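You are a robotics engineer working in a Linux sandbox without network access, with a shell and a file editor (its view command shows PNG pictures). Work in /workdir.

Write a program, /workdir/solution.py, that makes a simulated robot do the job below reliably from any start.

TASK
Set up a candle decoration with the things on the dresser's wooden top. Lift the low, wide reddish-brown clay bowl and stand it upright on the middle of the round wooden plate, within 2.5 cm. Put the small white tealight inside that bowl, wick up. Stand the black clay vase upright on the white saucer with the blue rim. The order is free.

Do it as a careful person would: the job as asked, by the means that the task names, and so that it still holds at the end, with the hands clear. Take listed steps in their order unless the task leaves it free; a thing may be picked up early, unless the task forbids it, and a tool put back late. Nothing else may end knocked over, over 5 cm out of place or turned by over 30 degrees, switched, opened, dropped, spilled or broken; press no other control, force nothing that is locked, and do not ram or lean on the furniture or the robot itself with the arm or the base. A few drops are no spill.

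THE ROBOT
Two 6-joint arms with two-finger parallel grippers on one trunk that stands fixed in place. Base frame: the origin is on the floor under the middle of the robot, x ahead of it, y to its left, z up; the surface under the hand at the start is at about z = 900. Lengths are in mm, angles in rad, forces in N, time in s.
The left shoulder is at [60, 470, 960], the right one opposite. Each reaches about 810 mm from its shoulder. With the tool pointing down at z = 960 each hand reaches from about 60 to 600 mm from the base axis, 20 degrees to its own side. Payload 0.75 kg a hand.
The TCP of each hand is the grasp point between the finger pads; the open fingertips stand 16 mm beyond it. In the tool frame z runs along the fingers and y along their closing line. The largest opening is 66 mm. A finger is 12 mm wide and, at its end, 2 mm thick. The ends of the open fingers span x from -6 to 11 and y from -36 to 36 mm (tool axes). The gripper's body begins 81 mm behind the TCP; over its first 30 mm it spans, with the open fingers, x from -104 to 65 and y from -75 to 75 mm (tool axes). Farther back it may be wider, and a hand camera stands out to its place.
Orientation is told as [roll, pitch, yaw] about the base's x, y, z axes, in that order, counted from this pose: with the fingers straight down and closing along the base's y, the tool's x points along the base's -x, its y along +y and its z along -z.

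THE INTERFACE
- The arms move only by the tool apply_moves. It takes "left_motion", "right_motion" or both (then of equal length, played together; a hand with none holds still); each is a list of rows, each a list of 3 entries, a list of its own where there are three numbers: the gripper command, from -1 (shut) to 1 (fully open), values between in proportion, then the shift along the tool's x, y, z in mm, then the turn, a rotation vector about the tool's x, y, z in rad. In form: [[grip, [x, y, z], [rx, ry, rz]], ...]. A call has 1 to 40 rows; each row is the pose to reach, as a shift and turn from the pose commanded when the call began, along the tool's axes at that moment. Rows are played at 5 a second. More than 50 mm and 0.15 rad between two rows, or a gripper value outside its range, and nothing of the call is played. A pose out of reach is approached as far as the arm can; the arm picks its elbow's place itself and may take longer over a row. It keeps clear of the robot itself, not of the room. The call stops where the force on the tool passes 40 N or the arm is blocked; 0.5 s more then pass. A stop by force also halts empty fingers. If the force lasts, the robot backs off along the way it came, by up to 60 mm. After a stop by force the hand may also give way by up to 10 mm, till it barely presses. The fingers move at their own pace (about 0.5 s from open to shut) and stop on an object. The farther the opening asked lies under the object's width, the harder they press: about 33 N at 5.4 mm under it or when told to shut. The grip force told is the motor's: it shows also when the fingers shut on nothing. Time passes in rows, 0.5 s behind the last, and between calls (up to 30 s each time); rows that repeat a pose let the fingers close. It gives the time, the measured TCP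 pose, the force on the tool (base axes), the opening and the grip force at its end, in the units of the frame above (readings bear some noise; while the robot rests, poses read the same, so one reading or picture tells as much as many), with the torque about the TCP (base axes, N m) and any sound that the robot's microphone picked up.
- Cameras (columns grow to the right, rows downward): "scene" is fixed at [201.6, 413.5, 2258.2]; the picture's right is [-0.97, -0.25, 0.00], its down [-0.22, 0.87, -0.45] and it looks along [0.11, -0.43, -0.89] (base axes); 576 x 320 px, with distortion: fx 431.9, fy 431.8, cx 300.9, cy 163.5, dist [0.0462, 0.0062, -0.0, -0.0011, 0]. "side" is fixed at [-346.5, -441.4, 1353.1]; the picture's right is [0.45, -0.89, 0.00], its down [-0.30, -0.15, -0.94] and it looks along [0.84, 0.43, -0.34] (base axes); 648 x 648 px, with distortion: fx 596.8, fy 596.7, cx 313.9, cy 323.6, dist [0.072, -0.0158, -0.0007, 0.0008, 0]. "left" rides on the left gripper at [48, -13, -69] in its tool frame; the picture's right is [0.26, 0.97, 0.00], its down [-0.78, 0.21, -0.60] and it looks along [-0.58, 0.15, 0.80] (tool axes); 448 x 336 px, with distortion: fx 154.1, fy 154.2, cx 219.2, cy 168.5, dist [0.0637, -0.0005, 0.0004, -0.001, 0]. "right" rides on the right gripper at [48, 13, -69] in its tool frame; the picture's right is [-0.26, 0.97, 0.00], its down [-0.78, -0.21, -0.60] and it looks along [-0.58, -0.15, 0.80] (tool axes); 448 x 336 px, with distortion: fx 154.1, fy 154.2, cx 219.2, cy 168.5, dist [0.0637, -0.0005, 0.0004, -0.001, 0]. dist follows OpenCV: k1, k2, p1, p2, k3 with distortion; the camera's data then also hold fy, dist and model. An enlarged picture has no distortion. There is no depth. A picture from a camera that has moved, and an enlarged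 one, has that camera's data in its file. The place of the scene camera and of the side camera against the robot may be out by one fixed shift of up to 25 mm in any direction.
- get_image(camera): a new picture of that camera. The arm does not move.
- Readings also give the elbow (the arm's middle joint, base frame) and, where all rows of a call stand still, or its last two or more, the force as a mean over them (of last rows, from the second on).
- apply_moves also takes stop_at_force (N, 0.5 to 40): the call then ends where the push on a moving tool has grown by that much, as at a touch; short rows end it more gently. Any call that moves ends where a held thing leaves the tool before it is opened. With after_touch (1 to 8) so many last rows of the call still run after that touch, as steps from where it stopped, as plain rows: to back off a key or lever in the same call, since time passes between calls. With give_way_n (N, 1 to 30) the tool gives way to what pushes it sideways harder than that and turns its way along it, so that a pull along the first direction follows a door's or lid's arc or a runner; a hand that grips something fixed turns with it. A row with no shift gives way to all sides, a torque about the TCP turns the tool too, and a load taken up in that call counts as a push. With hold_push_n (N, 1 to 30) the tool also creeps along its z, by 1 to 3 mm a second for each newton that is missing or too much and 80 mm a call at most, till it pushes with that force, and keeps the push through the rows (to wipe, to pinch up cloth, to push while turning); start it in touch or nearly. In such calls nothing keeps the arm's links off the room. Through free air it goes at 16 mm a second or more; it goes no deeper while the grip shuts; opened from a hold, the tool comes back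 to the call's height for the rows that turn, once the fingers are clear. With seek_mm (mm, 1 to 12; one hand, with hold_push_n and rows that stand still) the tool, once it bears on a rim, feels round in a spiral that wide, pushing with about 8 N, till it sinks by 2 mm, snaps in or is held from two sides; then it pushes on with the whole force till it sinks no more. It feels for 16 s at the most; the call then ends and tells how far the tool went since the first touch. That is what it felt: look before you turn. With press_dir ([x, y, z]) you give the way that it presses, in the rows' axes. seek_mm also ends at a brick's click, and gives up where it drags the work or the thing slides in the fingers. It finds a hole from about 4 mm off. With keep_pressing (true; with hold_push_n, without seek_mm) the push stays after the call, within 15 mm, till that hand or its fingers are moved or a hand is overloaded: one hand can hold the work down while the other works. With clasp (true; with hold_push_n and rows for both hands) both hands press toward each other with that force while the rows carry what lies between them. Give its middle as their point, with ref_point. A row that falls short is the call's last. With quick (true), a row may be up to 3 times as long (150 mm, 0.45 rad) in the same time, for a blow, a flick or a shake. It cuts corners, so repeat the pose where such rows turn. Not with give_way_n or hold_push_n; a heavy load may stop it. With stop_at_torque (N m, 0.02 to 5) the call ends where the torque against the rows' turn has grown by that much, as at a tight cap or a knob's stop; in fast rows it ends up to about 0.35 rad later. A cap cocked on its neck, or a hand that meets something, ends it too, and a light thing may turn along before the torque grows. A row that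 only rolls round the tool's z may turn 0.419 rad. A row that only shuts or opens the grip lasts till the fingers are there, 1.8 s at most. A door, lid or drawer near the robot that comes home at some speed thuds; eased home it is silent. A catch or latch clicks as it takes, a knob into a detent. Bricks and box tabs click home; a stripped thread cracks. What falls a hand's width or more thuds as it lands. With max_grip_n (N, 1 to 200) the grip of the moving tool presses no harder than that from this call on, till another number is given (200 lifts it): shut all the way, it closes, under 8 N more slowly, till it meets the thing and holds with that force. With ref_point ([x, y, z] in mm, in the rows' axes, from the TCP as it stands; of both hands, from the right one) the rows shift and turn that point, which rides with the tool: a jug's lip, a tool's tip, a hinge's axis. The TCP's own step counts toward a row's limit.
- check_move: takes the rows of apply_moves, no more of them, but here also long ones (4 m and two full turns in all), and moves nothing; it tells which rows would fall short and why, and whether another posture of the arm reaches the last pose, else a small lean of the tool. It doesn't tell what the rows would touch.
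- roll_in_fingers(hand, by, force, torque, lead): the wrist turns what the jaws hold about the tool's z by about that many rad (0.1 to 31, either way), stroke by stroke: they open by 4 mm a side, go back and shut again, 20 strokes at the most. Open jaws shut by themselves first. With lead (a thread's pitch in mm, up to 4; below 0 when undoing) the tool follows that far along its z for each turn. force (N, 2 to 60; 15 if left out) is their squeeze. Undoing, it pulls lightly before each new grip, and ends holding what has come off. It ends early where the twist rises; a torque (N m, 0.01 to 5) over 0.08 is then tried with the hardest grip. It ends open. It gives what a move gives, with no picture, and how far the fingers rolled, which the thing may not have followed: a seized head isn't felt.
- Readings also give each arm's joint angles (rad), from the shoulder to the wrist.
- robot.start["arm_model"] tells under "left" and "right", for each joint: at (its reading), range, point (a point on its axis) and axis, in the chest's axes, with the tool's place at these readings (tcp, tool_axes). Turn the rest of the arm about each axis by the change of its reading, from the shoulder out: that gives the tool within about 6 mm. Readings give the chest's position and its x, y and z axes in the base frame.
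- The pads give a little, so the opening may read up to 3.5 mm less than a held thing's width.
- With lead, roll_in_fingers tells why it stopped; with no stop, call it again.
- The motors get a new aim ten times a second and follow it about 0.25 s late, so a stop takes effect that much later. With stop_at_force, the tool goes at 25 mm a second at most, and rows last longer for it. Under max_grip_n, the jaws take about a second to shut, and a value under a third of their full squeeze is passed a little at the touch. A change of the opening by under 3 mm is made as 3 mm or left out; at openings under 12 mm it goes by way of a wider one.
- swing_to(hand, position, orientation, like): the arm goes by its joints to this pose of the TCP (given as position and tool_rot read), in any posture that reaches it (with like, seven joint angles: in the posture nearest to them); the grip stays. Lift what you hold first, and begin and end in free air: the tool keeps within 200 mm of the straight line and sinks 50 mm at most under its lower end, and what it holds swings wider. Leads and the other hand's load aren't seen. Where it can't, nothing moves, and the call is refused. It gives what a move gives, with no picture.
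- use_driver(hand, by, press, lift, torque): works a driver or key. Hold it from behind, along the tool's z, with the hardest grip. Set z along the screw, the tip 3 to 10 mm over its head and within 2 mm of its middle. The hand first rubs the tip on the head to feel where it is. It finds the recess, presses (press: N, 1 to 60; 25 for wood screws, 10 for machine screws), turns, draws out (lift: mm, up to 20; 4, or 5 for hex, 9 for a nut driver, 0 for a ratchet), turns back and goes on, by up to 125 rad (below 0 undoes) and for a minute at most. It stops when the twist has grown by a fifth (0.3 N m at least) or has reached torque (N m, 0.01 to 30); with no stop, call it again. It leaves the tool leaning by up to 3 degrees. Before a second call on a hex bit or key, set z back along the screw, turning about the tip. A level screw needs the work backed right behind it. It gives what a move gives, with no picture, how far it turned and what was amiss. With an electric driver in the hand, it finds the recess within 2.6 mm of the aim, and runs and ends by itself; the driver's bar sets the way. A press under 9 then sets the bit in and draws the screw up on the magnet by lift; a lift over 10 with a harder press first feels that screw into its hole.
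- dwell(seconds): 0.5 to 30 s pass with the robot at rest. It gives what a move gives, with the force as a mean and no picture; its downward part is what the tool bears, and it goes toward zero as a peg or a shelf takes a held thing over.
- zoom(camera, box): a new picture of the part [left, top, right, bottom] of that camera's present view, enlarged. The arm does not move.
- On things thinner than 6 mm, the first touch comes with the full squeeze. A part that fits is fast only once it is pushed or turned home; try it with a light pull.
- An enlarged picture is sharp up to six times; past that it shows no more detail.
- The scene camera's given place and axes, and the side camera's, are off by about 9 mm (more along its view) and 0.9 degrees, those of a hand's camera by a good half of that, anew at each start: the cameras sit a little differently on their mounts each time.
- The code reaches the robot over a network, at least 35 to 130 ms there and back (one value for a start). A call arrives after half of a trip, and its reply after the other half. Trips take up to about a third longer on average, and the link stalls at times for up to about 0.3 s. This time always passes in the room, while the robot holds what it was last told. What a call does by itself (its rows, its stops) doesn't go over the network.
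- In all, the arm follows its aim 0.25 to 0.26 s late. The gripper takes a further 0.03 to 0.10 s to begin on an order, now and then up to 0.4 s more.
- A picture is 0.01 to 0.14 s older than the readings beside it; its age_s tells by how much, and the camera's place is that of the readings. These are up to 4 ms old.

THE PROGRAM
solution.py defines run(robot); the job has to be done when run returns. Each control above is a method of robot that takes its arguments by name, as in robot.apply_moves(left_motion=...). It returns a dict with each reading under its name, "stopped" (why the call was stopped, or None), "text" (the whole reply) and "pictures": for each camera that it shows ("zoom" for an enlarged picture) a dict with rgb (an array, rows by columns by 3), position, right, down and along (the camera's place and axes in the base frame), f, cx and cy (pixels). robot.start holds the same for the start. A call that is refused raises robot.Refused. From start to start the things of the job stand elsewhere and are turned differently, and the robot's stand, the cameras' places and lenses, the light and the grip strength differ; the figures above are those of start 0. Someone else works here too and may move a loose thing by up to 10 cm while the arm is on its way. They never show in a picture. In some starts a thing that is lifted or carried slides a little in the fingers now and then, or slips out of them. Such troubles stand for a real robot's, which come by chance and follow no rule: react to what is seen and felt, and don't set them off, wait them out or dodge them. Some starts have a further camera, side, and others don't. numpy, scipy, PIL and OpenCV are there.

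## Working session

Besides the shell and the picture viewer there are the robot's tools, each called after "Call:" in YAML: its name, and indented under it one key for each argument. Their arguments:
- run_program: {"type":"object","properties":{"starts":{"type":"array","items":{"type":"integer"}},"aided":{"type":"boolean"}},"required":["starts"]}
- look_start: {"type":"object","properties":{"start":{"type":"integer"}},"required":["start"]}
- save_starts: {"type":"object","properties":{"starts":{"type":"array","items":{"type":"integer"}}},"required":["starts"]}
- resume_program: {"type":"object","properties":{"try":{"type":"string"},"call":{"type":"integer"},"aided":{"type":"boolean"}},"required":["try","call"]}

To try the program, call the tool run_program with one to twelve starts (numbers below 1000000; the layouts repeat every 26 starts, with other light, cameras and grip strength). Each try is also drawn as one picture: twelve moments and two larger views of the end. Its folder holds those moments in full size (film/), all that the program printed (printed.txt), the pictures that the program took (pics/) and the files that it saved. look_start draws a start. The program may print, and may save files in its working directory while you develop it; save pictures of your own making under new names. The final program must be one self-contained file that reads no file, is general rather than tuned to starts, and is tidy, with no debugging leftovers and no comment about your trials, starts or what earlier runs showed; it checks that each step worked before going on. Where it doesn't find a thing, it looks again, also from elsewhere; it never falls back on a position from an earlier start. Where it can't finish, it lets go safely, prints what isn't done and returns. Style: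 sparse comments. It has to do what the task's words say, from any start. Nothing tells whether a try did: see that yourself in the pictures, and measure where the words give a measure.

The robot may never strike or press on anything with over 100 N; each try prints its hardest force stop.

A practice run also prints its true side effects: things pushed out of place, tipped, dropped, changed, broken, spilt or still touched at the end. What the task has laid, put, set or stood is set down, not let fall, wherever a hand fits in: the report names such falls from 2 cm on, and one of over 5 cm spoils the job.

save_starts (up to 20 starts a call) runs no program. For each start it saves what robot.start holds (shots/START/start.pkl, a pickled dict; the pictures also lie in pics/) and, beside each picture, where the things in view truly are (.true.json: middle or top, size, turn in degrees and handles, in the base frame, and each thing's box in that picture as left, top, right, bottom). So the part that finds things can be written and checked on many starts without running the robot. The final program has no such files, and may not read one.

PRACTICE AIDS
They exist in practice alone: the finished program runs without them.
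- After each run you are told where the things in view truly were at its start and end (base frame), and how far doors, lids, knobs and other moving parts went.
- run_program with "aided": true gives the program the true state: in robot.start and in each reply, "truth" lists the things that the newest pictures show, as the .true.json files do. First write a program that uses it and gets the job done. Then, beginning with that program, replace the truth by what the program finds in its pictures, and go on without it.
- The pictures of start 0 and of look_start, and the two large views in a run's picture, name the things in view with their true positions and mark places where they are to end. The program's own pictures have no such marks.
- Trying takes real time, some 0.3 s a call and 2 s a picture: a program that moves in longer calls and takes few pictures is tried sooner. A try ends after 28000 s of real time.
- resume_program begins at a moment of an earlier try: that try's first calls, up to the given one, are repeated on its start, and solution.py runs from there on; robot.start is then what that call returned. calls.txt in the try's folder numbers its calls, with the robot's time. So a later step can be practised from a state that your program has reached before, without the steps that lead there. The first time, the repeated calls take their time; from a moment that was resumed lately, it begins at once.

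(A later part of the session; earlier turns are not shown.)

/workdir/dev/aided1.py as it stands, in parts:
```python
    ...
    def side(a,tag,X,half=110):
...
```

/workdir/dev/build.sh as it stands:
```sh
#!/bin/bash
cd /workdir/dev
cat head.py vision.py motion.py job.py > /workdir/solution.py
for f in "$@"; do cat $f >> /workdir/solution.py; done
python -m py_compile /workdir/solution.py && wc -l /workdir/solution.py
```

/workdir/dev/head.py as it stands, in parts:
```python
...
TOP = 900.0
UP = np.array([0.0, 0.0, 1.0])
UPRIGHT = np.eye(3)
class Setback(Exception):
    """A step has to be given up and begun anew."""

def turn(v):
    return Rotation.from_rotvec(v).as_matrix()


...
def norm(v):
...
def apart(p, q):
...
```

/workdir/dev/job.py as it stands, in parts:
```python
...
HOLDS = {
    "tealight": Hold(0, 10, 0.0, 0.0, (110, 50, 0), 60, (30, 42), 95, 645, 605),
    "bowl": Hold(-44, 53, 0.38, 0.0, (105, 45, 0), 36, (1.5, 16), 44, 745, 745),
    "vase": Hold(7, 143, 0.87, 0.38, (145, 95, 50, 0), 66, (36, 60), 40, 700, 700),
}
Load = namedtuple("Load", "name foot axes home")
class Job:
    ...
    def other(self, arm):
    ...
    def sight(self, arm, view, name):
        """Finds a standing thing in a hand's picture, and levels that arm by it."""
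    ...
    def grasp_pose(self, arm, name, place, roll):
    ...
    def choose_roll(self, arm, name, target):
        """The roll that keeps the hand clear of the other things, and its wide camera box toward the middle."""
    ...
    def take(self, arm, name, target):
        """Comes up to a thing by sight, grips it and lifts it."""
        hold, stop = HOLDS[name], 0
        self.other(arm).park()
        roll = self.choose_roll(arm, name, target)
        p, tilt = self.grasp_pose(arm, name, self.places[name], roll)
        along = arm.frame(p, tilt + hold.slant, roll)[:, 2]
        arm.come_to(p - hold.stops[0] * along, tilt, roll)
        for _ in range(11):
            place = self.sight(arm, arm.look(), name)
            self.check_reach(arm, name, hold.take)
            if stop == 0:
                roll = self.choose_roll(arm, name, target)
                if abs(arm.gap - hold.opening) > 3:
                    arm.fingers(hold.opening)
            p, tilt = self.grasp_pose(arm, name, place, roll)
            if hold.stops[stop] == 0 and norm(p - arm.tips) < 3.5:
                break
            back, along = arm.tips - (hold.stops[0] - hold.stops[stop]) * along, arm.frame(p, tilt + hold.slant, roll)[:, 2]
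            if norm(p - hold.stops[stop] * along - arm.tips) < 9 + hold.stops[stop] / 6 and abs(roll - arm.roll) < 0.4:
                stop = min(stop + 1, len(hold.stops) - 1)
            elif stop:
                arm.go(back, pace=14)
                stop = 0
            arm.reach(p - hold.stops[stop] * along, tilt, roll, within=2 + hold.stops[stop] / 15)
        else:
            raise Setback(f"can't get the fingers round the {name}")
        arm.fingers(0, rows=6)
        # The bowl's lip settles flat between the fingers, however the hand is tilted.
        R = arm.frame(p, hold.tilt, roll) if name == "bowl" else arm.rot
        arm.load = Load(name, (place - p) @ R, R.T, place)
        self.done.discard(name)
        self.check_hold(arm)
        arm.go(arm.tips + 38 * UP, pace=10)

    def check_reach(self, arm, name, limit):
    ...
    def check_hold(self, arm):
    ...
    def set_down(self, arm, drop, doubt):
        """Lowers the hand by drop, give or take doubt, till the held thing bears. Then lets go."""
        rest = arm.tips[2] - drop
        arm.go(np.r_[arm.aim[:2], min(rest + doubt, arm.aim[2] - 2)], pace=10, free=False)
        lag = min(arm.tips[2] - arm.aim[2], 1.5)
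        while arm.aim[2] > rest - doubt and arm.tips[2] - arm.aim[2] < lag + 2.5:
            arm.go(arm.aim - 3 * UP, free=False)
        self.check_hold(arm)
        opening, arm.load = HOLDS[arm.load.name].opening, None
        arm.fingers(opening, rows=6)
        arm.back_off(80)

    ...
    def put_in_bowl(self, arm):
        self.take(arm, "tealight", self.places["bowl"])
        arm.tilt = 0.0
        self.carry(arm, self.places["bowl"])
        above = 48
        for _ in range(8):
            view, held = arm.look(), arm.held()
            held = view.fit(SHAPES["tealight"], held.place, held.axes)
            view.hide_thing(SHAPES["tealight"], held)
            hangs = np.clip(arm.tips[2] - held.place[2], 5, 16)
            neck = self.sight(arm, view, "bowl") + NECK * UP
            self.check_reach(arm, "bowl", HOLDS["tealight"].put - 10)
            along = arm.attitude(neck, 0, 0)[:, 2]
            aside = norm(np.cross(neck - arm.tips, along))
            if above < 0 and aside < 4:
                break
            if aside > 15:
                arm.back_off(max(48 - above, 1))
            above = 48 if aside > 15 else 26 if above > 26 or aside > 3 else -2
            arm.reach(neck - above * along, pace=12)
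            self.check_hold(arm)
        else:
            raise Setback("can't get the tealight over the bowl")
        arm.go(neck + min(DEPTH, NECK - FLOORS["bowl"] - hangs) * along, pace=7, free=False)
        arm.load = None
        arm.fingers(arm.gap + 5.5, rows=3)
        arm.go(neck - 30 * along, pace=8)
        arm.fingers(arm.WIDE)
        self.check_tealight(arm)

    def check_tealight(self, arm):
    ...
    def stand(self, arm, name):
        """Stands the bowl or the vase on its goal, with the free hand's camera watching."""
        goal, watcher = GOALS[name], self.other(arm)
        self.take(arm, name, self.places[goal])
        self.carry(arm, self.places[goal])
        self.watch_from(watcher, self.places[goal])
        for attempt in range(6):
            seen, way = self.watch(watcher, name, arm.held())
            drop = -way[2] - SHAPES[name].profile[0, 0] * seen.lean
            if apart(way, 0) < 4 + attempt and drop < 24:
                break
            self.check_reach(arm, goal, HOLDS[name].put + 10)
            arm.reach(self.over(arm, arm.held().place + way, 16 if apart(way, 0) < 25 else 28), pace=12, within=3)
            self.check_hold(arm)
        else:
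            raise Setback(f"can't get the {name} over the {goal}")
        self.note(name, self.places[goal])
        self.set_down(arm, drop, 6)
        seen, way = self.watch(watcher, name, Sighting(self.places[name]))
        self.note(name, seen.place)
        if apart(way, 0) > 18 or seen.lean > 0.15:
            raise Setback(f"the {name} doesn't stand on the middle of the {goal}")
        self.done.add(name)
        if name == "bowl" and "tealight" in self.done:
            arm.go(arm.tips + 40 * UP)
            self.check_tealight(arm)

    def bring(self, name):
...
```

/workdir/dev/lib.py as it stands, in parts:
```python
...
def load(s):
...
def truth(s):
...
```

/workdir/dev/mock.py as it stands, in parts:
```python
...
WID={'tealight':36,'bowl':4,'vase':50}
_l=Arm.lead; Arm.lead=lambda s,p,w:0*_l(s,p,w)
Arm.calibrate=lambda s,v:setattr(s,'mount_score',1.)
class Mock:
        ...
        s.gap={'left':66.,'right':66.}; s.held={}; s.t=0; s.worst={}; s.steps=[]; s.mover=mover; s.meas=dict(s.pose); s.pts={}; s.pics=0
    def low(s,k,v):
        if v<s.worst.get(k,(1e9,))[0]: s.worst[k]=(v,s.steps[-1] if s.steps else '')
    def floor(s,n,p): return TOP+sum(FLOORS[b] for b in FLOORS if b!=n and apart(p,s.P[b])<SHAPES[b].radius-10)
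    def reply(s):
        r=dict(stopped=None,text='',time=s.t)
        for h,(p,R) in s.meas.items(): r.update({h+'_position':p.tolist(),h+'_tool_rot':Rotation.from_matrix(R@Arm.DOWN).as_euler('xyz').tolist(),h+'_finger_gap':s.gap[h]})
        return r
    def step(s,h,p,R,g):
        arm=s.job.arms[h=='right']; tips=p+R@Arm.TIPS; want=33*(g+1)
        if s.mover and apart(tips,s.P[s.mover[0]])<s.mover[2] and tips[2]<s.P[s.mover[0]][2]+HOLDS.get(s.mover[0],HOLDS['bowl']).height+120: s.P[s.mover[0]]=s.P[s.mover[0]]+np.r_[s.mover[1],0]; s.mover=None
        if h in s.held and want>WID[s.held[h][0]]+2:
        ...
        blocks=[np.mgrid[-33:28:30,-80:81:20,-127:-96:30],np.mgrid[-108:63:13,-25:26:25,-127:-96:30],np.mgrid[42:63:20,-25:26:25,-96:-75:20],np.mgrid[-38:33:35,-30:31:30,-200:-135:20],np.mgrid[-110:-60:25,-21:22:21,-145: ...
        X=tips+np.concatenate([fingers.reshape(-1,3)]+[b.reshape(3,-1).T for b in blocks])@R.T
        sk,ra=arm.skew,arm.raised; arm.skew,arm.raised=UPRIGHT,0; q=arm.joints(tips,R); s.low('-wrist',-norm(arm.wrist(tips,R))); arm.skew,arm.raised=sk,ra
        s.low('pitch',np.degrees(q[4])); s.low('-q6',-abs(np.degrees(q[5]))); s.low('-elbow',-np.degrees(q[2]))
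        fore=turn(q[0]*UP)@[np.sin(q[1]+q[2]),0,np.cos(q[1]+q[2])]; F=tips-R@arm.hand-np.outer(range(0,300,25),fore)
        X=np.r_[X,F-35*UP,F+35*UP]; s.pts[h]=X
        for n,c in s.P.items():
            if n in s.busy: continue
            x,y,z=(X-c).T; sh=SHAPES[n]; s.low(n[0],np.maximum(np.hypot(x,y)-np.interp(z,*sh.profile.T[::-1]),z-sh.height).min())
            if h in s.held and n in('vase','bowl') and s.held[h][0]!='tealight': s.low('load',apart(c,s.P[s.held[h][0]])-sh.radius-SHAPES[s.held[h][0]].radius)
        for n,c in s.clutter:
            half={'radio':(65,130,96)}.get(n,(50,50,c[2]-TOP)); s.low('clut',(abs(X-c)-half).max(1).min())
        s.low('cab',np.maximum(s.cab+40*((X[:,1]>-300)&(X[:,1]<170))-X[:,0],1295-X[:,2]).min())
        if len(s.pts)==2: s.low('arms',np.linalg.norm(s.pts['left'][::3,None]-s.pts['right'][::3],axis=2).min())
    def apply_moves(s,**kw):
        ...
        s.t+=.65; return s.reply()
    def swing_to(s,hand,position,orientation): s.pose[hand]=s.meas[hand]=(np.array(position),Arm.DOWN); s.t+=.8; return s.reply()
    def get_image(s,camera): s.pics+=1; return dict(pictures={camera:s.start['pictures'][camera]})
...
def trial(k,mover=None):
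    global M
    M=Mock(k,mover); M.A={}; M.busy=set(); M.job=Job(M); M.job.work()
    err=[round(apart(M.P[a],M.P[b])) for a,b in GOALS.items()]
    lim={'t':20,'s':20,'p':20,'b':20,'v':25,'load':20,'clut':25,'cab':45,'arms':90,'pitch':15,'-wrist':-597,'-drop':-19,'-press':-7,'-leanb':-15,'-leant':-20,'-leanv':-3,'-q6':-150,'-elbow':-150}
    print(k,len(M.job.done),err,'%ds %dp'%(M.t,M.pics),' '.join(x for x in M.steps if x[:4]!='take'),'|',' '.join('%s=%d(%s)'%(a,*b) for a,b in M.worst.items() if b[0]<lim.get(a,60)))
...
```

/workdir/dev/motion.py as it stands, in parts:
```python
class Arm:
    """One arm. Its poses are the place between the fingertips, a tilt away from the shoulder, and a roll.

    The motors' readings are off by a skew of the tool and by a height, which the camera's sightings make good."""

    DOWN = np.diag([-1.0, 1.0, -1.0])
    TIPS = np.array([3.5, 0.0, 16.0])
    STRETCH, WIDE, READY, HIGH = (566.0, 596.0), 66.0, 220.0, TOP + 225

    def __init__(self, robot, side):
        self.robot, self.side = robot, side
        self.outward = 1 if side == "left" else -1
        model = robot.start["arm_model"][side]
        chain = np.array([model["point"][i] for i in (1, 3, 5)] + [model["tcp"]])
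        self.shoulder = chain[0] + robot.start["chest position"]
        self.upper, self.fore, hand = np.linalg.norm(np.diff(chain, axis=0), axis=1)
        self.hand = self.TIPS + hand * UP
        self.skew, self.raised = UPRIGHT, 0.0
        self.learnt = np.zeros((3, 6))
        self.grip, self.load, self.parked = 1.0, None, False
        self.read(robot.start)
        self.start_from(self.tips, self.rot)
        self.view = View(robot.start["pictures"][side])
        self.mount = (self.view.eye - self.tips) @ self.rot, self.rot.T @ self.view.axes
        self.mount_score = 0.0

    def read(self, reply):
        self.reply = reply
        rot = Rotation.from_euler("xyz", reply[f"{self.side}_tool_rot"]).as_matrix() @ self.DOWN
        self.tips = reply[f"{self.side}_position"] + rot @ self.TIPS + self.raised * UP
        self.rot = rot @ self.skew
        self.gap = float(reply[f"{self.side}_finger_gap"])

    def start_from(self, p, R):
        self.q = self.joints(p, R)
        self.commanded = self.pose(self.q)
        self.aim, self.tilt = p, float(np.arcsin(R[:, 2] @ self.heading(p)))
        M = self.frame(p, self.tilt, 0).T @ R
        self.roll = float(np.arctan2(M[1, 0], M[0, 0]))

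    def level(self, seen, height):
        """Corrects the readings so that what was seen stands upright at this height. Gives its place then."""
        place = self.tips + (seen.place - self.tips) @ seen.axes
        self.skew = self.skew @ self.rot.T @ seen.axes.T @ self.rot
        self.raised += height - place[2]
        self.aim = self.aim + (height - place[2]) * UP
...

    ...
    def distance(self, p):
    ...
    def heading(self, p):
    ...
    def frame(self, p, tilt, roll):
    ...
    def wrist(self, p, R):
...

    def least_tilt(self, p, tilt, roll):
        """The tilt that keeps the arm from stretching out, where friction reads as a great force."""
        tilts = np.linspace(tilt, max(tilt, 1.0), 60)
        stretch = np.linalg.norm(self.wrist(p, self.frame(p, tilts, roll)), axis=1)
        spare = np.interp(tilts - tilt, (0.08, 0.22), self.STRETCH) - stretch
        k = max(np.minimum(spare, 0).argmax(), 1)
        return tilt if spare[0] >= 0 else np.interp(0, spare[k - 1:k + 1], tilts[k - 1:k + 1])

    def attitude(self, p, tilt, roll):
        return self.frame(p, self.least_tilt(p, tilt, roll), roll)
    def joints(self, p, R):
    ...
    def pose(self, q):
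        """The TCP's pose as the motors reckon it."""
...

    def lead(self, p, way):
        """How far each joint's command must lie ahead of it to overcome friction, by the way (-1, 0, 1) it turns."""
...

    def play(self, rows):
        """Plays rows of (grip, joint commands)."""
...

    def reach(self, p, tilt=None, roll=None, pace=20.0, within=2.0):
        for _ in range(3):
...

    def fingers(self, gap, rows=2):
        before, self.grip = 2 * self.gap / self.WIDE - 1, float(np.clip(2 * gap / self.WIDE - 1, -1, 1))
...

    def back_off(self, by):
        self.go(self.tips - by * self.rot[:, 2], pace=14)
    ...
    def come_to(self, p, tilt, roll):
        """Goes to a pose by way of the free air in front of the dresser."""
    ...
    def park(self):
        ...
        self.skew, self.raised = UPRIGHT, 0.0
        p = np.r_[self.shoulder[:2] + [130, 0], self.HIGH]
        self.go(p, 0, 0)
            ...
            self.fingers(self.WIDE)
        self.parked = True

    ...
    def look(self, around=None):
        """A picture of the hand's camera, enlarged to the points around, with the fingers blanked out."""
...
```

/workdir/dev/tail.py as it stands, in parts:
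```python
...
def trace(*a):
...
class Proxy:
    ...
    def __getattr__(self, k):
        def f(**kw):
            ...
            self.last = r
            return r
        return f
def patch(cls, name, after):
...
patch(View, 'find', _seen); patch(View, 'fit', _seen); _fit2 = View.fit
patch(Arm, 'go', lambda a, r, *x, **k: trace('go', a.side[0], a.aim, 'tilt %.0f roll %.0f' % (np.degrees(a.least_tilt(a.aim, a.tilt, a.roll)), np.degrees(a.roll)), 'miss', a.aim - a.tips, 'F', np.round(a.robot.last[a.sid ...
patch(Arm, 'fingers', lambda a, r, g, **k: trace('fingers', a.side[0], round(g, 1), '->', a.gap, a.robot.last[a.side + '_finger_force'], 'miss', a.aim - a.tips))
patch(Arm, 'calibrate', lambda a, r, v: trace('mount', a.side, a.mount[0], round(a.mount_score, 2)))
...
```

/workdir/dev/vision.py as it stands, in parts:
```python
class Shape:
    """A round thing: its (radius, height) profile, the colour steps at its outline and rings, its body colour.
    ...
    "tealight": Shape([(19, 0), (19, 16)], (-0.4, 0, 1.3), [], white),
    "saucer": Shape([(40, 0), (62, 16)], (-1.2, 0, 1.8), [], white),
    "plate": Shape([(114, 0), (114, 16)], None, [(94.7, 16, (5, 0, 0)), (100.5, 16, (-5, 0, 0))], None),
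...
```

```bash
cd /workdir/dev && python - <<'E'
s=open('motion.py').read()
def rep(a,b,end=None):
    global s
    i=s.index(a)
    j=s.index(end,i) if end else i+len(a)
    s=s[:i]+b+s[j:]
rep("    STRETCH, WIDE, READY, HIGH = (566.0, 596.0), 66.0, 220.0, TOP + 225\n",
"""    CRANK = np.arctan(0.2) * np.array([0, 1, -1, 0, 0, 0])
    STRETCH, WIDE, READY, HIGH = 595.0, 66.0, 220.0, TOP + 225
""")
rep("""        self.learnt = np.zeros((3, 6))
""","""        self.signs = np.array([-self.outward, 1, 1, -self.outward, 1, -self.outward])
        self.learnt, self.bent = np.zeros((3, 6)), 0.98
""")
rep("        self.start_from(self.tips, self.rot)\n        self.view","        self.view")
rep("""        self.mount_score = 0.0
""","""        self.mount_score = 0.0
        self.settle()
""")
rep("    def start_from(self, p, R):",'''    def settle(self):
        """Commands the posture that the arm is in, so that the commanded pose is known."""
        p, R = self.commanded = self.pose(self.q + self.lead(self.q, 0))
        angles = Rotation.from_matrix(R @ self.DOWN).as_euler("xyz")
        try:
            self.read(self.robot.swing_to(hand=self.side, position=p.tolist(), orientation=angles.tolist(),
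                                          like=list(self.reply[f"{self.side}_joint angles"])))
        except self.robot.Refused:
            self.commanded = self.pose(self.q)
        if self.reply["stopped"]:
            self.commanded = self.pose(self.q)
        self.aim, self.tilt = self.tips, float(np.arcsin(self.rot[:, 2] @ self.heading(self.tips)))
        M = self.frame(self.tips, self.tilt, 0).T @ self.rot
        self.roll = float(np.arctan2(M[1, 0], M[0, 0]))

''',"    def level(")
rep("""        self.gap = float(reply[f"{self.side}_finger_gap"])
""","""        self.q = self.signs * np.delete(reply[f"{self.side}_joint angles"], 2) + self.CRANK
        self.gap = float(reply[f"{self.side}_finger_gap"])
""")
rep("    def least_tilt(",'''    def least_tilt(self, p, tilt, roll):
        tilts = np.linspace(tilt, max(tilt, 1.0), 60)
        spare = self.STRETCH - np.linalg.norm(self.wrist(p, self.frame(p, tilts, roll)), axis=1)
        k = max(np.minimum(spare, 0).argmax(), 1)
        return tilt if spare[0] >= 0 else np.interp(0, spare[k - 1:k + 1], tilts[k - 1:k + 1])

''',"    def attitude(")
rep("    def lead(",'''    def lead(self, q, way):
        """How far each joint's command must lie ahead of it to overcome friction, by the way (-1, 0, 1) it turns."""
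        lever = np.sin(np.cumsum(q[[1, 2, 4]])) @ [self.upper, self.fore, 0.35 * self.hand[2]]
        back = self.learnt[0] + [-0.001, -max(0.012, 0.135e-3 * (lever - 180)), -0.018, 0, 0, 0]
        ahead = self.learnt[2] + [0.001, 0, 0.003, 0, 0, 0]
        return (back + ahead + way * np.maximum(ahead - back, 0)) / 2

''',"    def play(")
rep("""                self.start_from(self.tips, self.rot)
                raise Setback(f"the {self.side} arm was stopped: {self.reply['stopped'] or 'out of reach'}")
""","""                why = self.reply["stopped"] or "out of reach"
                self.settle()
                raise Stop(f"the {self.side} arm was held up: {why}")
""")
rep("    def go(",'''    def stairs(self, qs, step):
        """The postures along qs, each with the joints that drive to it.

        In a stretched arm, friction reads as a great force when shoulder and elbow turn against each other.
        There they take turns, the one that lifts going first."""
        last = qs[0]
        for k, q in enumerate(qs[1:], 2):
            d = q - last
            steps = self.STRETCH * max(abs(d[1]), abs(d[2]) / 2) / step
            if d[1] * d[2] >= 0 or min(abs(d[1:3])) < 1e-4 or min(q[2], last[2]) > self.bent:
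                yield q, 1
            elif steps < 0.7 and k < len(qs):
                continue
            else:
                n, order = int(steps + 0.7) or 1, [1, 2] if d[1] < 0 else [2, 1]
                for i in range(4 * n):
                    share = np.full(6, (i + 1) / 4 / n)
                    share[order] = (i // 4 + 1) / n, (i + 2) // 4 / n
                    stair = last + share * d
                    stair[4] += (share[0] - share[1:3]) @ d[1:3]
                    yield stair, np.arange(6) != order[i % 4 < 2]
            last = q

    def move(self, goal, pace):
        start = np.r_[self.aim, self.tilt, self.roll]
        swing = norm([norm(self.heading(start) - self.heading(goal)), *(goal - start)[3:]])
        n = int(1.4 * max(norm((goal - start)[:3]), swing / 0.004) / pace) + 1
        shares = np.sin(np.pi / 2 * np.arange(n + 1) / n) ** 2
        path = start + np.outer(shares, goal - start)
        qs = np.array([self.joints(s[:3], self.attitude(s[:3], *s[3:])) for s in path])
        qs += np.outer(1 - shares, self.q - qs[0])
        last, way, rows = self.q, np.zeros(6), []
        for q, driven in self.stairs(qs, np.clip(2 * pace, 14, 36)):
            turning = abs(q - last) > 0.002
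            way, last = np.where(turning, np.sign(q - last), way), np.where(turning, q, last)
            rows.append((self.grip, q + self.lead(q, way * driven)))
        self.aim, self.tilt, self.roll = goal[:3], goal[3], goal[4]
        self.play(rows)
        return way, qs[-1] - self.q

    def go(self, p, tilt=None, roll=None, pace=32.0):
        """Moves in a straight line, at pace mm a row at most, and learns from what each joint misses."""
        goal = np.r_[p, self.tilt if tilt is None else tilt, self.roll if roll is None else roll]
        for attempt in range(3):
            try:
                way, missed = self.move(goal, pace)
                break
            except Stop as stop:
                if "force" not in str(stop) or self.q[2] > 1.3 or attempt == 2:
                    raise
                self.bent += 0.15
        shares = 0.25 + 0.5 * (np.c_[[-1, 0, 1]] == way)
        self.learnt = np.clip(self.learnt + shares * np.clip(missed, -0.02, 0.02), -0.035, 0.035)

''',"    def reach(")
rep("    def fingers(",'''    def touch_down(self, lowest):
        """Sinks by the shoulder alone, which keeps the friction steady, till the hand follows no more."""
        down = np.eye(6)[1]
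        q, chances = self.q + self.lead(self.q, down), 4
        while chances and self.tips[2] > lowest:
            z, q = self.tips[2], q + 0.008 * down
            self.play([(self.grip, q)])
            chances = 1 if z - self.tips[2] > 0.0032 * self.distance(self.tips) else chances - 1
        self.aim = self.tips

    def fingers(self, gap, rows=2):
        """Opens or shuts the fingers; in rows small steps where they are wide enough to follow those."""
        gaps = [*np.linspace(max(self.gap, 14), max(gap, 16), rows + 1)[1:], gap, gap]
        grips = np.clip(2 * np.array(gaps) / self.WIDE - 1, -1, 1)
        self.grip = grips[-1]
        self.play([(grip, self.q + self.lead(self.q, 0)) for grip in grips])

''',"    def back_off(")
rep("        p = np.r_[self.shoulder[:2] + [130, 0], self.HIGH]",'''        self.go(np.r_[self.shoulder[:2] + [130, 0], self.HIGH], 0, 0)
        if self.grip < 1:
            self.fingers(self.WIDE, rows=0)
''',"        self.parked = True")
open('motion.py','w').write(s)

s=open('head.py').read()
rep('''def turn(v):''','''class Stop(Setback):
    """The robot has ended a move early."""


def turn(v):''')
open('head.py','w').write(s)

s=open('job.py').read()
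rep("        hold, stop = HOLDS[name], 0\n",'''        hold, stop = HOLDS[name], 0
        self.other(arm).park()
        roll = self.choose_roll(arm, name, target)
        p, tilt = self.grasp_pose(arm, name, self.places[name], roll)
        along = arm.frame(p, tilt + hold.slant, roll)[:, 2]
        arm.come_to(p - hold.stops[0] * along, tilt, roll)
        for _ in range(10):
            place = self.sight(arm, arm.look(), name)
            self.check_reach(arm, name, hold.take)
            if stop == 0:
                roll = self.choose_roll(arm, name, target)
                if abs(arm.gap - hold.opening) > 4:
                    arm.fingers(hold.opening, rows=0)
            p, tilt = self.grasp_pose(arm, name, place, roll)
            back, along = arm.tips - (hold.stops[0] - hold.stops[stop]) * along, arm.frame(p, tilt + hold.slant, roll)[:, 2]
            if norm(p - hold.stops[stop] * along - arm.tips) < 9 + hold.stops[stop] / 6 and abs(roll - arm.roll) < 0.4:
                stop += 1
            elif stop:
                arm.go(back, pace=14)
                stop = 0
            arm.reach(p - hold.stops[stop] * along, tilt, roll, within=3 + hold.stops[stop] / 15)
            if hold.stops[stop] == 0:
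                break
        else:
            raise Setback(f"can't get the fingers round the {name}")
        arm.fingers(0, rows=5)
        # The bowl's lip settles flat between the fingers, however the hand is tilted.
        R = arm.frame(p, hold.tilt, roll) if name == "bowl" else arm.rot
        arm.load = Load(name, (place - (p if name == "bowl" else arm.tips)) @ R, R.T, place)
''',"        self.done.discard(name)")
rep("        arm.go(np.r_[arm.aim[:2], min(rest + doubt",'''        if drop > doubt + 5:
            arm.go(np.r_[arm.aim[:2], rest + doubt], pace=10)
        arm.touch_down(rest - 2 * doubt)
''',"        self.check_hold(arm)\n        opening")
rep("pace=7, free=False)","pace=7)")
rep("if apart(way, 0) < 4 + attempt and drop < 24:","if apart(way, 0) < 4 + attempt and drop < 38:")
rep("16 if apart(way, 0) < 25 else 28), pace=12, within=3)","26), pace=12, within=4)")
rep("self.set_down(arm, drop, 6)","self.set_down(arm, drop, 12)")
s=s.replace('Shape([(40, 0), (62, 16)]','Shape([(40, 0), (62.6, 16)]')
open('job.py','w').write(s)

s=open('mock.py').read()
rep("_l=Arm.lead; Arm.lead=lambda s,p,w:0*_l(s,p,w)","Arm.lead=lambda s,p,w:np.zeros(6)")
rep("        return r\n",'''        for h,(p,R) in s.meas.items():
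            a=Arm.__new__(Arm); a.shoulder=np.array([60,470 if h=='left' else -470,960.]); a.upper,a.fore,a.hand,a.skew,a.raised=305.9,300,np.array([3.5,0,215.7]),UPRIGHT,0
            k=-1 if h=='left' else 1; r[h+'_joint angles']=np.insert((a.joints(p+R@Arm.TIPS,R)-Arm.CRANK)*[k,1,1,k,1,k],2,0).tolist()
        return r
''')
rep("    def swing_to(s,hand,position,orientation): s.pose[hand]=s.meas[hand]=(np.array(position),Arm.DOWN);","    def swing_to(s,hand,position,orientation,like): s.pose[hand]=s.meas[hand]=(np.array(position),Rotation.from_euler('xyz',orientation).as_matrix()@Arm.DOWN);")
open('mock.py','w').write(s)

s=open('tail.py').read()
rep("patch(Arm, 'go',","""patch(Arm, 'move', lambda a, r, *x, **k: trace('go', a.side[0], a.aim, 'tilt %.0f roll %.0f w %.0f' % (np.degrees(a.least_tilt(a.aim, a.tilt, a.roll)), np.degrees(a.roll), norm(a.wrist(a.tips, a.rot))), 'miss', a.aim - a.tips, 'F %.0f' % norm(a.reply[a.side + '_contact_force']), 'gap', a.gap, 'learnt', np.round(1e3 * a.learnt[[0, 2]]).astype(int).tolist(), 'way', r[0].astype(int).tolist(), 'missed', np.round(1e3 * r[1]).astype(int).tolist(), 'q', np.round(a.q, 2).tolist(), a.load and a.load.name))
patch(Arm, 'touch_down', lambda a, r, low: trace('touch', a.side[0], a.tips, 'lowest %.1f' % low, 'F', np.round(a.reply[a.side + '_contact_force'])))
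""","patch(Arm, 'fingers'")
open('tail.py','w').write(s)
E
sed -i 's/Shape(\[(40, 0), (62, 16)\]/Shape([(40, 0), (62.6, 16)]/' vision.py
time python mock.py
```

```text
0 3 [0, 1, 2] 226s 22p put_d-rt put_i-lt stand-rb stand-rv | -wrist=-598(put_d-rt) cab=23(take-rb)
1 3 [0, 1, 2] 163s 19p put_i-lt stand-lb stand-rv | cab=30(take-lb)
2 3 [0, 1, 2] 178s 19p put_i-lt stand-lb stand-rv | cab=10(take-lb)
3 3 [0, 3, 2] 205s 22p put_i-lt put_d-lb stand-rb stand-rv | cab=22(take-rv)
4 3 [0, 2, 1] 169s 19p put_i-lt stand-lb stand-rv | cab=22(take-rv)
5 3 [0, 1, 2] 230s 22p put_d-rt put_i-lt stand-rb stand-rv | cab=31(take-rb)
6 3 [0, 1, 2] 170s 19p put_i-lt stand-rb stand-rv | cab=36(take-rv)
7 3 [0, 1, 2] 164s 19p put_i-lt stand-lb stand-rv | -wrist=-597(take-lb) cab=25(take-lb)
8 3 [0, 1, 2] 186s 19p put_i-lt stand-rb stand-rv | -wrist=-600() cab=5(take-rv)
9 3 [0, 1, 2] 153s 19p put_i-rt stand-rb stand-rv | cab=31(take-rb)
10 3 [0, 1, 2] 222s 22p put_d-rt put_i-lt stand-rb stand-rv | cab=36(take-rv)
11 3 [0, 3, 4] 208s 22p put_d-rt put_i-lt stand-rb stand-rv | cab=10(take-rb)
12 3 [0, 1, 2] 159s 19p put_i-lt stand-lb stand-rv | cab=19(take-lb)
13 3 [0, 1, 2] 182s 19p put_i-lt stand-rb stand-rv | -wrist=-604() cab=35(take-rv)
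14 3 [0, 2, 2] 160s 19p put_i-lt stand-lb stand-rv | cab=27(take-lb)
15 3 [0, 2, 2] 171s 19p put_i-lt stand-lb stand-rv | cab=11(take-rv)
16 3 [0, 3, 4] 208s 22p put_d-rt put_i-lt stand-rb stand-rv | b=5(put_d-rt) cab=33(take-rb)
17 3 [0, 2, 1] 219s 22p put_i-lt put_d-lb stand-rb stand-rv | cab=16(take-lb)
19 3 [0, 1, 2] 170s 19p put_i-lt stand-rb stand-rv | cab=-1(take-rv)
20 3 [0, 1, 2] 170s 19p put_i-lt stand-rb stand-rv | cab=35(take-rv) -press=-7(take-rb) -leanb=-15(take-rb)
21 3 [0, 1, 1] 199s 22p put_i-lt put_d-lb stand-rb stand-rv | cab=29(take-rv)
22 3 [0, 2, 2] 175s 19p put_i-lt stand-lb stand-rv | cab=17(take-lb)
23 3 [0, 1, 2] 177s 19p put_i-lt stand-rb stand-rv | cab=31(take-rb) -press=-7(take-rb)
24 3 [0, 2, 1] 165s 19p put_i-lt stand-lb stand-rv | cab=35(take-rv)
25 3 [0, 2, 2] 164s 19p put_i-lt stand-lb stand-rv | cab=35(take-rv)
real	0m24.989s
user	0m23.489s
sys	0m0.479s
```

```bash
cd /workdir/dev && python - <<'E'
s=open('mock.py').read()
s=s.replace("""        s.low('cab',np.maximum(s.cab+40*((X[:,1]>-300)&(X[:,1]<170))-X[:,0],1295-X[:,2]).min())
""","""        c=np.maximum(s.cab+40*((X[:,1]>-300)&(X[:,1]<170))-X[:,0],1295-X[:,2]); s.low('cab',c.min(),' %s tips %s pt %s cabx %d'%(h[0],tips,X[c.argmin()],s.cab))
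""").replace("""    def low(s,k,v):
        if v<s.worst.get(k,(1e9,))[0]: s.worst[k]=(v,s.steps[-1] if s.steps else '')""","""    def low(s,k,v,note=''):
        if v<s.worst.get(k,(1e9,))[0]: s.worst[k]=(v,(s.steps[-1] if s.steps else '')+note)""")
open('mock.py','w').write(s)
E
python mock.py 2 8 11 15 19 12 17 22 3 4 13 | sed 's/.*|//'
python - <<'E'
from lib import load, truth
import numpy as np
for k in range(26):
    if k==18: continue
    T=truth(k)
    print(k,[ (t['name'][:7],[int(v) for v in t['centre']]) for t in T['_all'] if 'centre' in t and (t['centre'][2]>1250 or 'drawer' in t['name'] or t['name']=='radio')][:6])
E
```

```text
 cab=10(take-lb l tips [ 509.  245. 1034.] pt [ 512.  243. 1284.] cabx 515)
 -wrist=-600() cab=5(take-rv r tips [ 516. -205. 1113.] pt [ 500. -258. 1291.] cabx 465)
 cab=10(take-rb r tips [ 510. -143. 1103.] pt [ 495. -201. 1300.] cabx 465)
 cab=11(take-rv l tips [ 523.  134. 1088.] pt [ 506.  194. 1284.] cabx 515)
 cab=-1(take-rv r tips [ 490. -246. 1116.] pt [ 466. -301. 1313.] cabx 465)
 cab=19(take-lb l tips [ 445.  215. 1024.] pt [ 448.  213. 1275.] cabx 465)
 cab=16(take-lb l tips [ 503.  218. 1028.] pt [ 506.  216. 1279.] cabx 515)
 cab=17(take-lb l tips [ 452.  187. 1027.] pt [ 455.  185. 1277.] cabx 465)
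 cab=22(take-rv r tips [ 568. -139. 1082.] pt [ 533. -207. 1273.] cabx 515)
 cab=22(take-rv l tips [ 509.   56. 1082.] pt [ 483.  131. 1272.] cabx 465)
 -wrist=-604() cab=35(take-rv r tips [ 475. -328. 1082.] pt [ 444. -361. 1259.] cabx 465)
0 [('radio', [612, 489, 996]), ('wine tu', [606, 474, 1359]), ('wine tu', [608, 567, 1359]), ('wine tu', [608, 661, 1359])]
1 [('spare m', [548, -118, 1363]), ('spare m', [545, -17, 1363]), ('clay ju', [564, 105, 1394]), ('dresser', [447, -60, 747]), ('coffee ', [552, -390, 1345])]
2 [('spare m', [598, -68, 1363]), ('spare m', [595, 33, 1363]), ('dresser', [497, -10, 747]), ('wine tu', [608, 711, 1359]), ('wine tu', [608, 617, 1359])]
3 [('radio', [659, 548, 996]), ('spare m', [595, -67, 1363]), ('spare m', [598, -168, 1363]), ('dresser', [497, -110, 747])]
4 [('spare m', [548, -68, 1363]), ('spare m', [545, 33, 1363]), ('clay ju', [564, 155, 1394]), ('dresser', [447, -10, 747])]
5 [('radio', [562, 529, 996]), ('spare m', [548, -118, 1363]), ('coffee ', [552, -390, 1345])]
6 [('radio', [562, 491, 996]), ('spare m', [548, -168, 1363]), ('spare m', [545, -67, 1363])]
7 [('spare m', [548, -118, 1363]), ('spare m', [545, -17, 1363]), ('clay ju', [564, 105, 1394]), ('dresser', [447, -60, 747])]
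8 [('spare m', [548, -118, 1363]), ('spare m', [545, -17, 1363]), ('coffee ', [552, -390, 1345]), ('clay ju', [564, 105, 1394]), ('dresser', [447, -60, 747])]
9 [('radio', [562, 443, 996]), ('wine tu', [556, 474, 1359]), ('coffee ', [552, -390, 1345]), ('coffee ', [553, -506, 1345])]
10 [('radio', [612, 492, 996]), ('coffee ', [602, -390, 1345]), ('spare m', [598, -118, 1363])]
11 [('coffee ', [552, -340, 1345]), ('radio', [562, 462, 996]), ('wine tu', [556, 524, 1359]), ('coffee ', [553, -456, 1345])]
12 [('radio', [562, 592, 996]), ('spare m', [548, -68, 1363]), ('spare m', [545, 33, 1363]), ('coffee ', [552, -340, 1345])]
13 [('spare m', [548, -118, 1363]), ('spare m', [545, -17, 1363]), ('clay ju', [564, 105, 1394]), ('dresser', [447, -60, 747])]
14 [('radio', [562, 564, 996]), ('wine tu', [556, 524, 1359]), ('wine tu', [558, 617, 1359])]
15 [('spare m', [598, -68, 1363]), ('spare m', [595, 33, 1363]), ('coffee ', [602, -340, 1345]), ('dresser', [497, -10, 747])]
16 [('coffee ', [553, -506, 1345]), ('coffee ', [552, -390, 1345]), ('radio', [562, 426, 996]), ('wine tu', [556, 474, 1359])]
17 [('radio', [612, 612, 996]), ('wine tu', [608, 617, 1359]), ('wine tu', [606, 810, 1359]), ('wine tu', [606, 524, 1359])]
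19 [('radio', [562, 498, 996]), ('wine tu', [556, 474, 1359]), ('coffee ', [552, -390, 1345]), ('wine tu', [558, 661, 1359])]
20 [('spare m', [548, -118, 1363]), ('spare m', [545, -17, 1363]), ('clay ju', [564, 105, 1394]), ('dresser', [447, -60, 747]), ('coffee ', [552, -390, 1345])]
21 [('radio', [612, 555, 996]), ('wine tu', [608, 711, 1359]), ('spare m', [598, -68, 1363]), ('spare m', [595, 33, 1363])]
22 [('spare m', [548, -118, 1363]), ('spare m', [545, -17, 1363]), ('clay ju', [564, 105, 1394]), ('dresser', [447, -60, 747])]
23 [('spare m', [545, 33, 1363]), ('spare m', [548, -68, 1363]), ('clay ju', [564, 155, 1394]), ('dresser', [447, -10, 747])]
24 [('spare m', [548, -118, 1363]), ('radio', [612, 598, 996]), ('coffee ', [552, -390, 1345]), ('spare m', [545, -17, 1363])]
25 [('spare m', [548, -118, 1363]), ('spare m', [545, -17, 1363]), ('radio', [615, 598, 996])]
```

```bash
cd /workdir/dev && python - <<'E'
s=open('motion.py').read()
s=s.replace("""        path = start + np.outer(shares, goal - start)
""","""        path = start + np.outer(shares, goal - start)
        x, _, z = np.array([self.shoulder + self.wrist(s[:3], self.attitude(s[:3], *s[3:])) for s in path]).T
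        too_high = z - self.CEILING - 1.5 * np.maximum(self.CABINET - x, 0)
        path[:, 2] -= np.maximum(too_high - max(too_high[0], too_high[-1], 0), 0)
""").replace("""    STRETCH, WIDE, READY, HIGH = 595.0, 66.0, 220.0, TOP + 225
""","""    STRETCH, WIDE, READY, HIGH = 595.0, 66.0, 220.0, TOP + 225
    CABINET, CEILING = 400.0, TOP + 315
""")
open('motion.py','w').write(s)
E
python mock.py | sed 's/put_i-lt//; s/stand-rv//' | cut -c1-190
python - <<'E'
from lib import load
import numpy as np
for k in range(40):
    if k==18: continue
    s=load(k); print(k,[(np.round(s[h+'_position']).astype(int).tolist(),s[h+'_joint angles'][3]) for h in('left','right')],end=' ' if k%2 else '\n')
E
```

```text
0 3 [0, 1, 2] 226s 22p put_d-rt  stand-rb  | -wrist=-598(put_d-rt) cab=23(take-rb r tips [ 555. -212. 1086.] pt [ 531. -267. 1282.] cabx 515)
1 3 [0, 1, 2] 163s 19p  stand-lb  | cab=30(take-lb l tips [ 432.  179. 1028.] pt [ 435.  177. 1279.] cabx 465)
2 3 [0, 1, 2] 175s 19p  stand-lb  | cab=13(take-lb l tips [ 508.  245. 1031.] pt [ 512.  243. 1282.] cabx 515)
3 3 [0, 3, 2] 206s 22p  put_d-lb stand-rb  | cab=26(take-rb r tips [ 578. -133. 1080.] pt [ 536. -205. 1268.] cabx 515)
4 3 [0, 2, 1] 170s 19p  stand-lb  | cab=23(take-rv l tips [ 449.  111. 1082.] pt [ 441.  171. 1278.] cabx 465)
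5 3 [0, 1, 2] 231s 22p put_d-rt  stand-rb  | cab=31(take-rb r tips [ 510. -194. 1080.] pt [ 474. -261. 1271.] cabx 465)
6 3 [0, 1, 2] 170s 19p  stand-rb  | cab=36(take-rv r tips [ 468. -441. 1081.] pt [ 429. -465. 1259.] cabx 465)
7 3 [0, 1, 2] 164s 19p  stand-lb  | -wrist=-597(take-lb) cab=25(take-lb l tips [ 450.  174. 1019.] pt [ 453.  172. 1270.] cabx 465)
8 3 [0, 1, 2] 187s 19p  stand-rb  | -wrist=-600() cab=5(take-rb r tips [ 529. -197. 1093.] pt [ 506. -254. 1290.] cabx 465)
9 3 [0, 1, 2] 153s 19p put_i-rt stand-rb  | cab=31(take-rb r tips [ 491. -223. 1086.] pt [ 476. -275. 1264.] cabx 465)
10 3 [0, 1, 2] 220s 22p put_d-rt  stand-rb  | cab=36(take-rv r tips [ 523. -486. 1081.] pt [ 484. -464. 1258.] cabx 515)
11 3 [0, 3, 4] 209s 22p put_d-rt  stand-rb  | cab=10(take-rb r tips [ 510. -143. 1103.] pt [ 495. -201. 1300.] cabx 465)
12 3 [0, 1, 2] 159s 19p  stand-lb  | cab=19(take-lb l tips [ 445.  215. 1024.] pt [ 448.  213. 1275.] cabx 465)
13 3 [0, 1, 2] 182s 19p  stand-rb  | -wrist=-604() cab=35(take-rv r tips [ 475. -328. 1082.] pt [ 444. -361. 1259.] cabx 465)
14 3 [0, 2, 2] 160s 19p  stand-lb  | cab=27(take-lb l tips [ 435.  173. 1021.] pt [ 437.  171. 1271.] cabx 465)
15 3 [0, 2, 2] 172s 19p  stand-lb  | cab=10(take-rv l tips [ 521.  136. 1102.] pt [ 504.  195. 1298.] cabx 515)
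16 3 [0, 3, 4] 208s 22p put_d-rt  stand-rb  | b=5(put_d-rt) cab=33(take-rb r tips [ 447. -258. 1086.] pt [ 431. -310. 1265.] cabx 465)
17 3 [0, 2, 1] 219s 22p  put_d-lb stand-rb  | cab=14(take-lb l tips [ 502.  218. 1029.] pt [ 506.  216. 1280.] cabx 515)
19 3 [0, 1, 2] 170s 19p  stand-rb  | cab=-1(take-rv r tips [ 490. -246. 1114.] pt [ 466. -301. 1311.] cabx 465)
20 3 [0, 1, 2] 169s 19p  stand-rb  | cab=35(take-rv r tips [ 499. -251. 1082.] pt [ 473. -287. 1259.] cabx 465) -press=-7(take-rb) -leanb=-15(take-rb)
21 3 [0, 1, 1] 196s 22p  put_d-lb stand-rb  | cab=30(take-rv r tips [ 483. -151. 1119.] pt [ 525. -161. 1266.] cabx 515)
22 3 [0, 2, 2] 174s 19p  stand-lb  | cab=17(take-lb l tips [ 452.  187. 1027.] pt [ 455.  185. 1278.] cabx 465)
23 3 [0, 1, 2] 177s 19p  stand-rb  | cab=31(take-rb r tips [ 506. -158. 1080.] pt [ 473. -227. 1271.] cabx 465) -press=-7(take-rb)
24 3 [0, 2, 1] 166s 19p  stand-lb  | cab=36(take-rv r tips [ 509. -274. 1081.] pt [ 481. -309. 1259.] cabx 515)
25 3 [0, 2, 2] 163s 19p  stand-lb  | cab=36(take-rv r tips [ 517. -272. 1081.] pt [ 489. -307. 1259.] cabx 515)
0 [([397, 470, 1114], 1.454), ([327, -261, 1120], 1.422)]
1 [([272, 104, 1118], 1.016), ([264, -120, 1118], 1.121)] 2 [([238, 671, 1112], 1.682), ([280, -76, 1118], 0.81)]
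3 [([346, 698, 1104], 1.353), ([264, -119, 1119], 1.114)] 4 [([262, 126, 1118], 1.15), ([262, -124, 1118], 1.145)]
5 [([396, 470, 1114], 1.457), ([289, -205, 1118], 1.381)] 6 [([397, 470, 1120], 1.431), ([284, -212, 1120], 1.414)]
7 [([264, 122, 1140], 1.011), ([272, -100, 1118], 0.99)] 8 [([286, 47, 1117], 0.468), ([292, -200, 1119], 1.353)]
9 [([301, 470, 1158], 1.585), ([276, -314, 1161], 1.497)] 10 [([394, 622, 1106], 1.347), ([326, -262, 1120], 1.429)]
11 [([301, 470, 1158], 1.585), ([306, -285, 1150], 1.408)] 12 [([330, 716, 1101], 1.365), ([273, -97, 1118], 0.97)]
13 [([288, 41, 1117], 0.312), ([297, -194, 1119], 1.321)] 14 [([397, 470, 1115], 1.452), ([325, -264, 1120], 1.438)]
15 [([278, 83, 1118], 0.866), ([301, -186, 1119], 1.283)] 16 [([300, 470, 1159], 1.583), ([334, -453, 1168], 1.44)]
17 [([341, 706, 1105], 1.349), ([262, -124, 1142], 1.025)] 19 [([397, 470, 1116], 1.449), ([320, -269, 1120], 1.463)] 20 [([271, 104, 1117], 1.019), ([262, -125, 1118], 1.148)]
21 [([277, 628, 1112], 1.686), ([262, -124, 1118], 1.14)] 22 [([283, 66, 1117], 0.716), ([313, -167, 1119], 1.176)]
23 [([280, 78, 1118], 0.822), ([292, -202, 1119], 1.36)] 24 [([270, 637, 1112], 1.684), ([297, -193, 1141], 1.22)]
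25 [([275, 630, 1112], 1.684), ([314, -164, 1119], 1.155)] 26 [([397, 470, 1114], 1.454), ([343, -298, 1119], 1.454)]
27 [([274, 98, 1118], 0.972), ([268, -110, 1118], 1.059)] 28 [([239, 671, 1112], 1.682), ([282, -67, 1118], 0.73)]
29 [([347, 699, 1103], 1.353), ([263, -121, 1118], 1.129)] 30 [([275, 94, 1118], 0.949), ([266, -116, 1118], 1.091)]
31 [([397, 470, 1114], 1.456), ([286, -209, 1119], 1.4)] 32 [([286, 50, 1117], 0.513), ([316, -276, 1150], 1.36)]
33 [([312, 169, 1118], 1.189), ([263, -122, 1119], 1.133)] 34 [([285, 54, 1117], 0.579), ([297, -192, 1158], 1.127)]
35 [([301, 470, 1160], 1.574), ([296, -347, 1164], 1.482)] 36 [([397, 471, 1115], 1.45), ([385, -358, 1119], 1.405)]
37 [([300, 470, 1159], 1.585), ([285, -307, 1171], 1.412)] 38 [([330, 716, 1101], 1.367), ([269, -107, 1119], 1.037)]
39 [([284, 65, 1117], 0.695), ([305, -180, 1119], 1.25)] 
```

```bash
cd /workdir/dev && python - <<'E'
s=open('job.py').read()
def rep(a,b,end=None):
    global s
    i=s.index(a)
    j=s.index(end,i) if end else i+len(a)
    s=s[:i]+b+s[j:]
rep("""        if name == "bowl" and "tealight" in self.done:
            arm.go(arm.tips + 40 * UP)
            self.check_tealight(arm)
""","")
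open('job.py','w').write(s)
s=open('motion.py').read()
rep("np.clip(2 * pace, 14, 36)","np.clip(2 * pace, 14, 30)")
open('motion.py','w').write(s)
s=open('mock.py').read()
rep("s.low(n[0],np.maximum(np.hypot(x,y)-np.interp(z,*sh.profile.T[::-1]),z-sh.height).min())","dd=np.maximum(np.hypot(x,y)-np.interp(z,*sh.profile.T[::-1]),z-sh.height); s.low(n[0],dd.min(),' tips %s pt %s at %s'%(tips,X[dd.argmin()],c))")
rep("'cab':45","'cab':20")
open('mock.py','w').write(s)
E
python mock.py | sed 's/put_i-lt//; s/stand-rv//' | cut -c1-190 | grep "| ."; ./build.sh tail.py; cat t_tail.py; python t_tail.py | tail -5
```

```text
0 3 [0, 1, 2] 231s 21p put_d-rt  stand-rb  | -wrist=-598(put_d-rt)
2 3 [0, 1, 2] 178s 18p  stand-lb  | cab=14(take-lt l tips [ 497.  200. 1030.] pt [ 501.  200. 1280.] cabx 515)
7 3 [0, 1, 2] 165s 18p  stand-lb  | -wrist=-597(take-lb)
8 3 [0, 1, 2] 188s 18p  stand-rb  | -wrist=-600()
12 3 [0, 1, 2] 158s 18p  stand-lb  | cab=19(take-lb l tips [ 445.  215. 1024.] pt [ 448.  213. 1275.] cabx 465)
13 3 [0, 1, 2] 189s 18p  stand-rb  | -wrist=-604()
16 3 [0, 3, 4] 216s 21p put_d-rt  stand-rb  | b=5(put_d-rt tips [383. -41. 910.] pt [357.  18. 971.] at [353.  76. 900.])
20 3 [0, 1, 2] 176s 18p  stand-rb  | -press=-7(take-rb) -leanb=-15(take-rb)
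23 3 [0, 1, 2] 180s 18p  stand-rb  | -press=-7(take-rb)
993 /workdir/solution.py
# smoke test of the built solution (with tail) against a dumb robot
import os,sys; sys.path.insert(0,'/workdir/dev')
from lib import *
os.makedirs('/tmp/smoke',exist_ok=True); os.chdir('/tmp/smoke')
G={}; exec(open('/workdir/solution.py').read(),G)
class R:
    Refused=KeyError
    start=load(int(sys.argv[1]) if len(sys.argv)>1 else 6)
    def __init__(s): s.p={h:(np.array(s.start[h+'_position']),toolR(s.start[h+'_tool_rot'])) for h in('left','right')}; s.g={'left':66,'right':66}; s.t=0
    def rep(s):
        r=dict(stopped=None,text='',time=s.t)
        for h,(p,Q) in s.p.items(): r.update({h+'_position':p.tolist(),h+'_tool_rot':Rot.from_matrix(Q@R0).as_euler('xyz'),h+'_finger_gap':s.g[h],h+'_contact_force':[0,0,0],h+'_finger_force':0})
        return r
    def apply_moves(s,**k):
        (n,rows),=k.items(); h=n[:-7]; p,Q=s.p[h]; g,d,w=rows[-1]; s.p[h]=p+Q@d,Q@Rot.from_rotvec(w).as_matrix(); s.g[h]=33*(g+1); s.t+=1; return s.rep()
    def swing_to(s,hand,position,orientation): s.p[hand]=np.array(position),R0; return s.rep()
    def get_image(s,camera): return dict(pictures={camera:s.start['pictures'][camera]},text='')
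    def zoom(s,camera,box): return dict(pictures={'zoom':s.start['pictures'][camera]},text='')
G['run'](R())
  File "<string>", line 307, in settle
  File "<string>", line 939, in f
TypeError: R.swing_to() got an unexpected keyword argument 'like'

end 0.0
```

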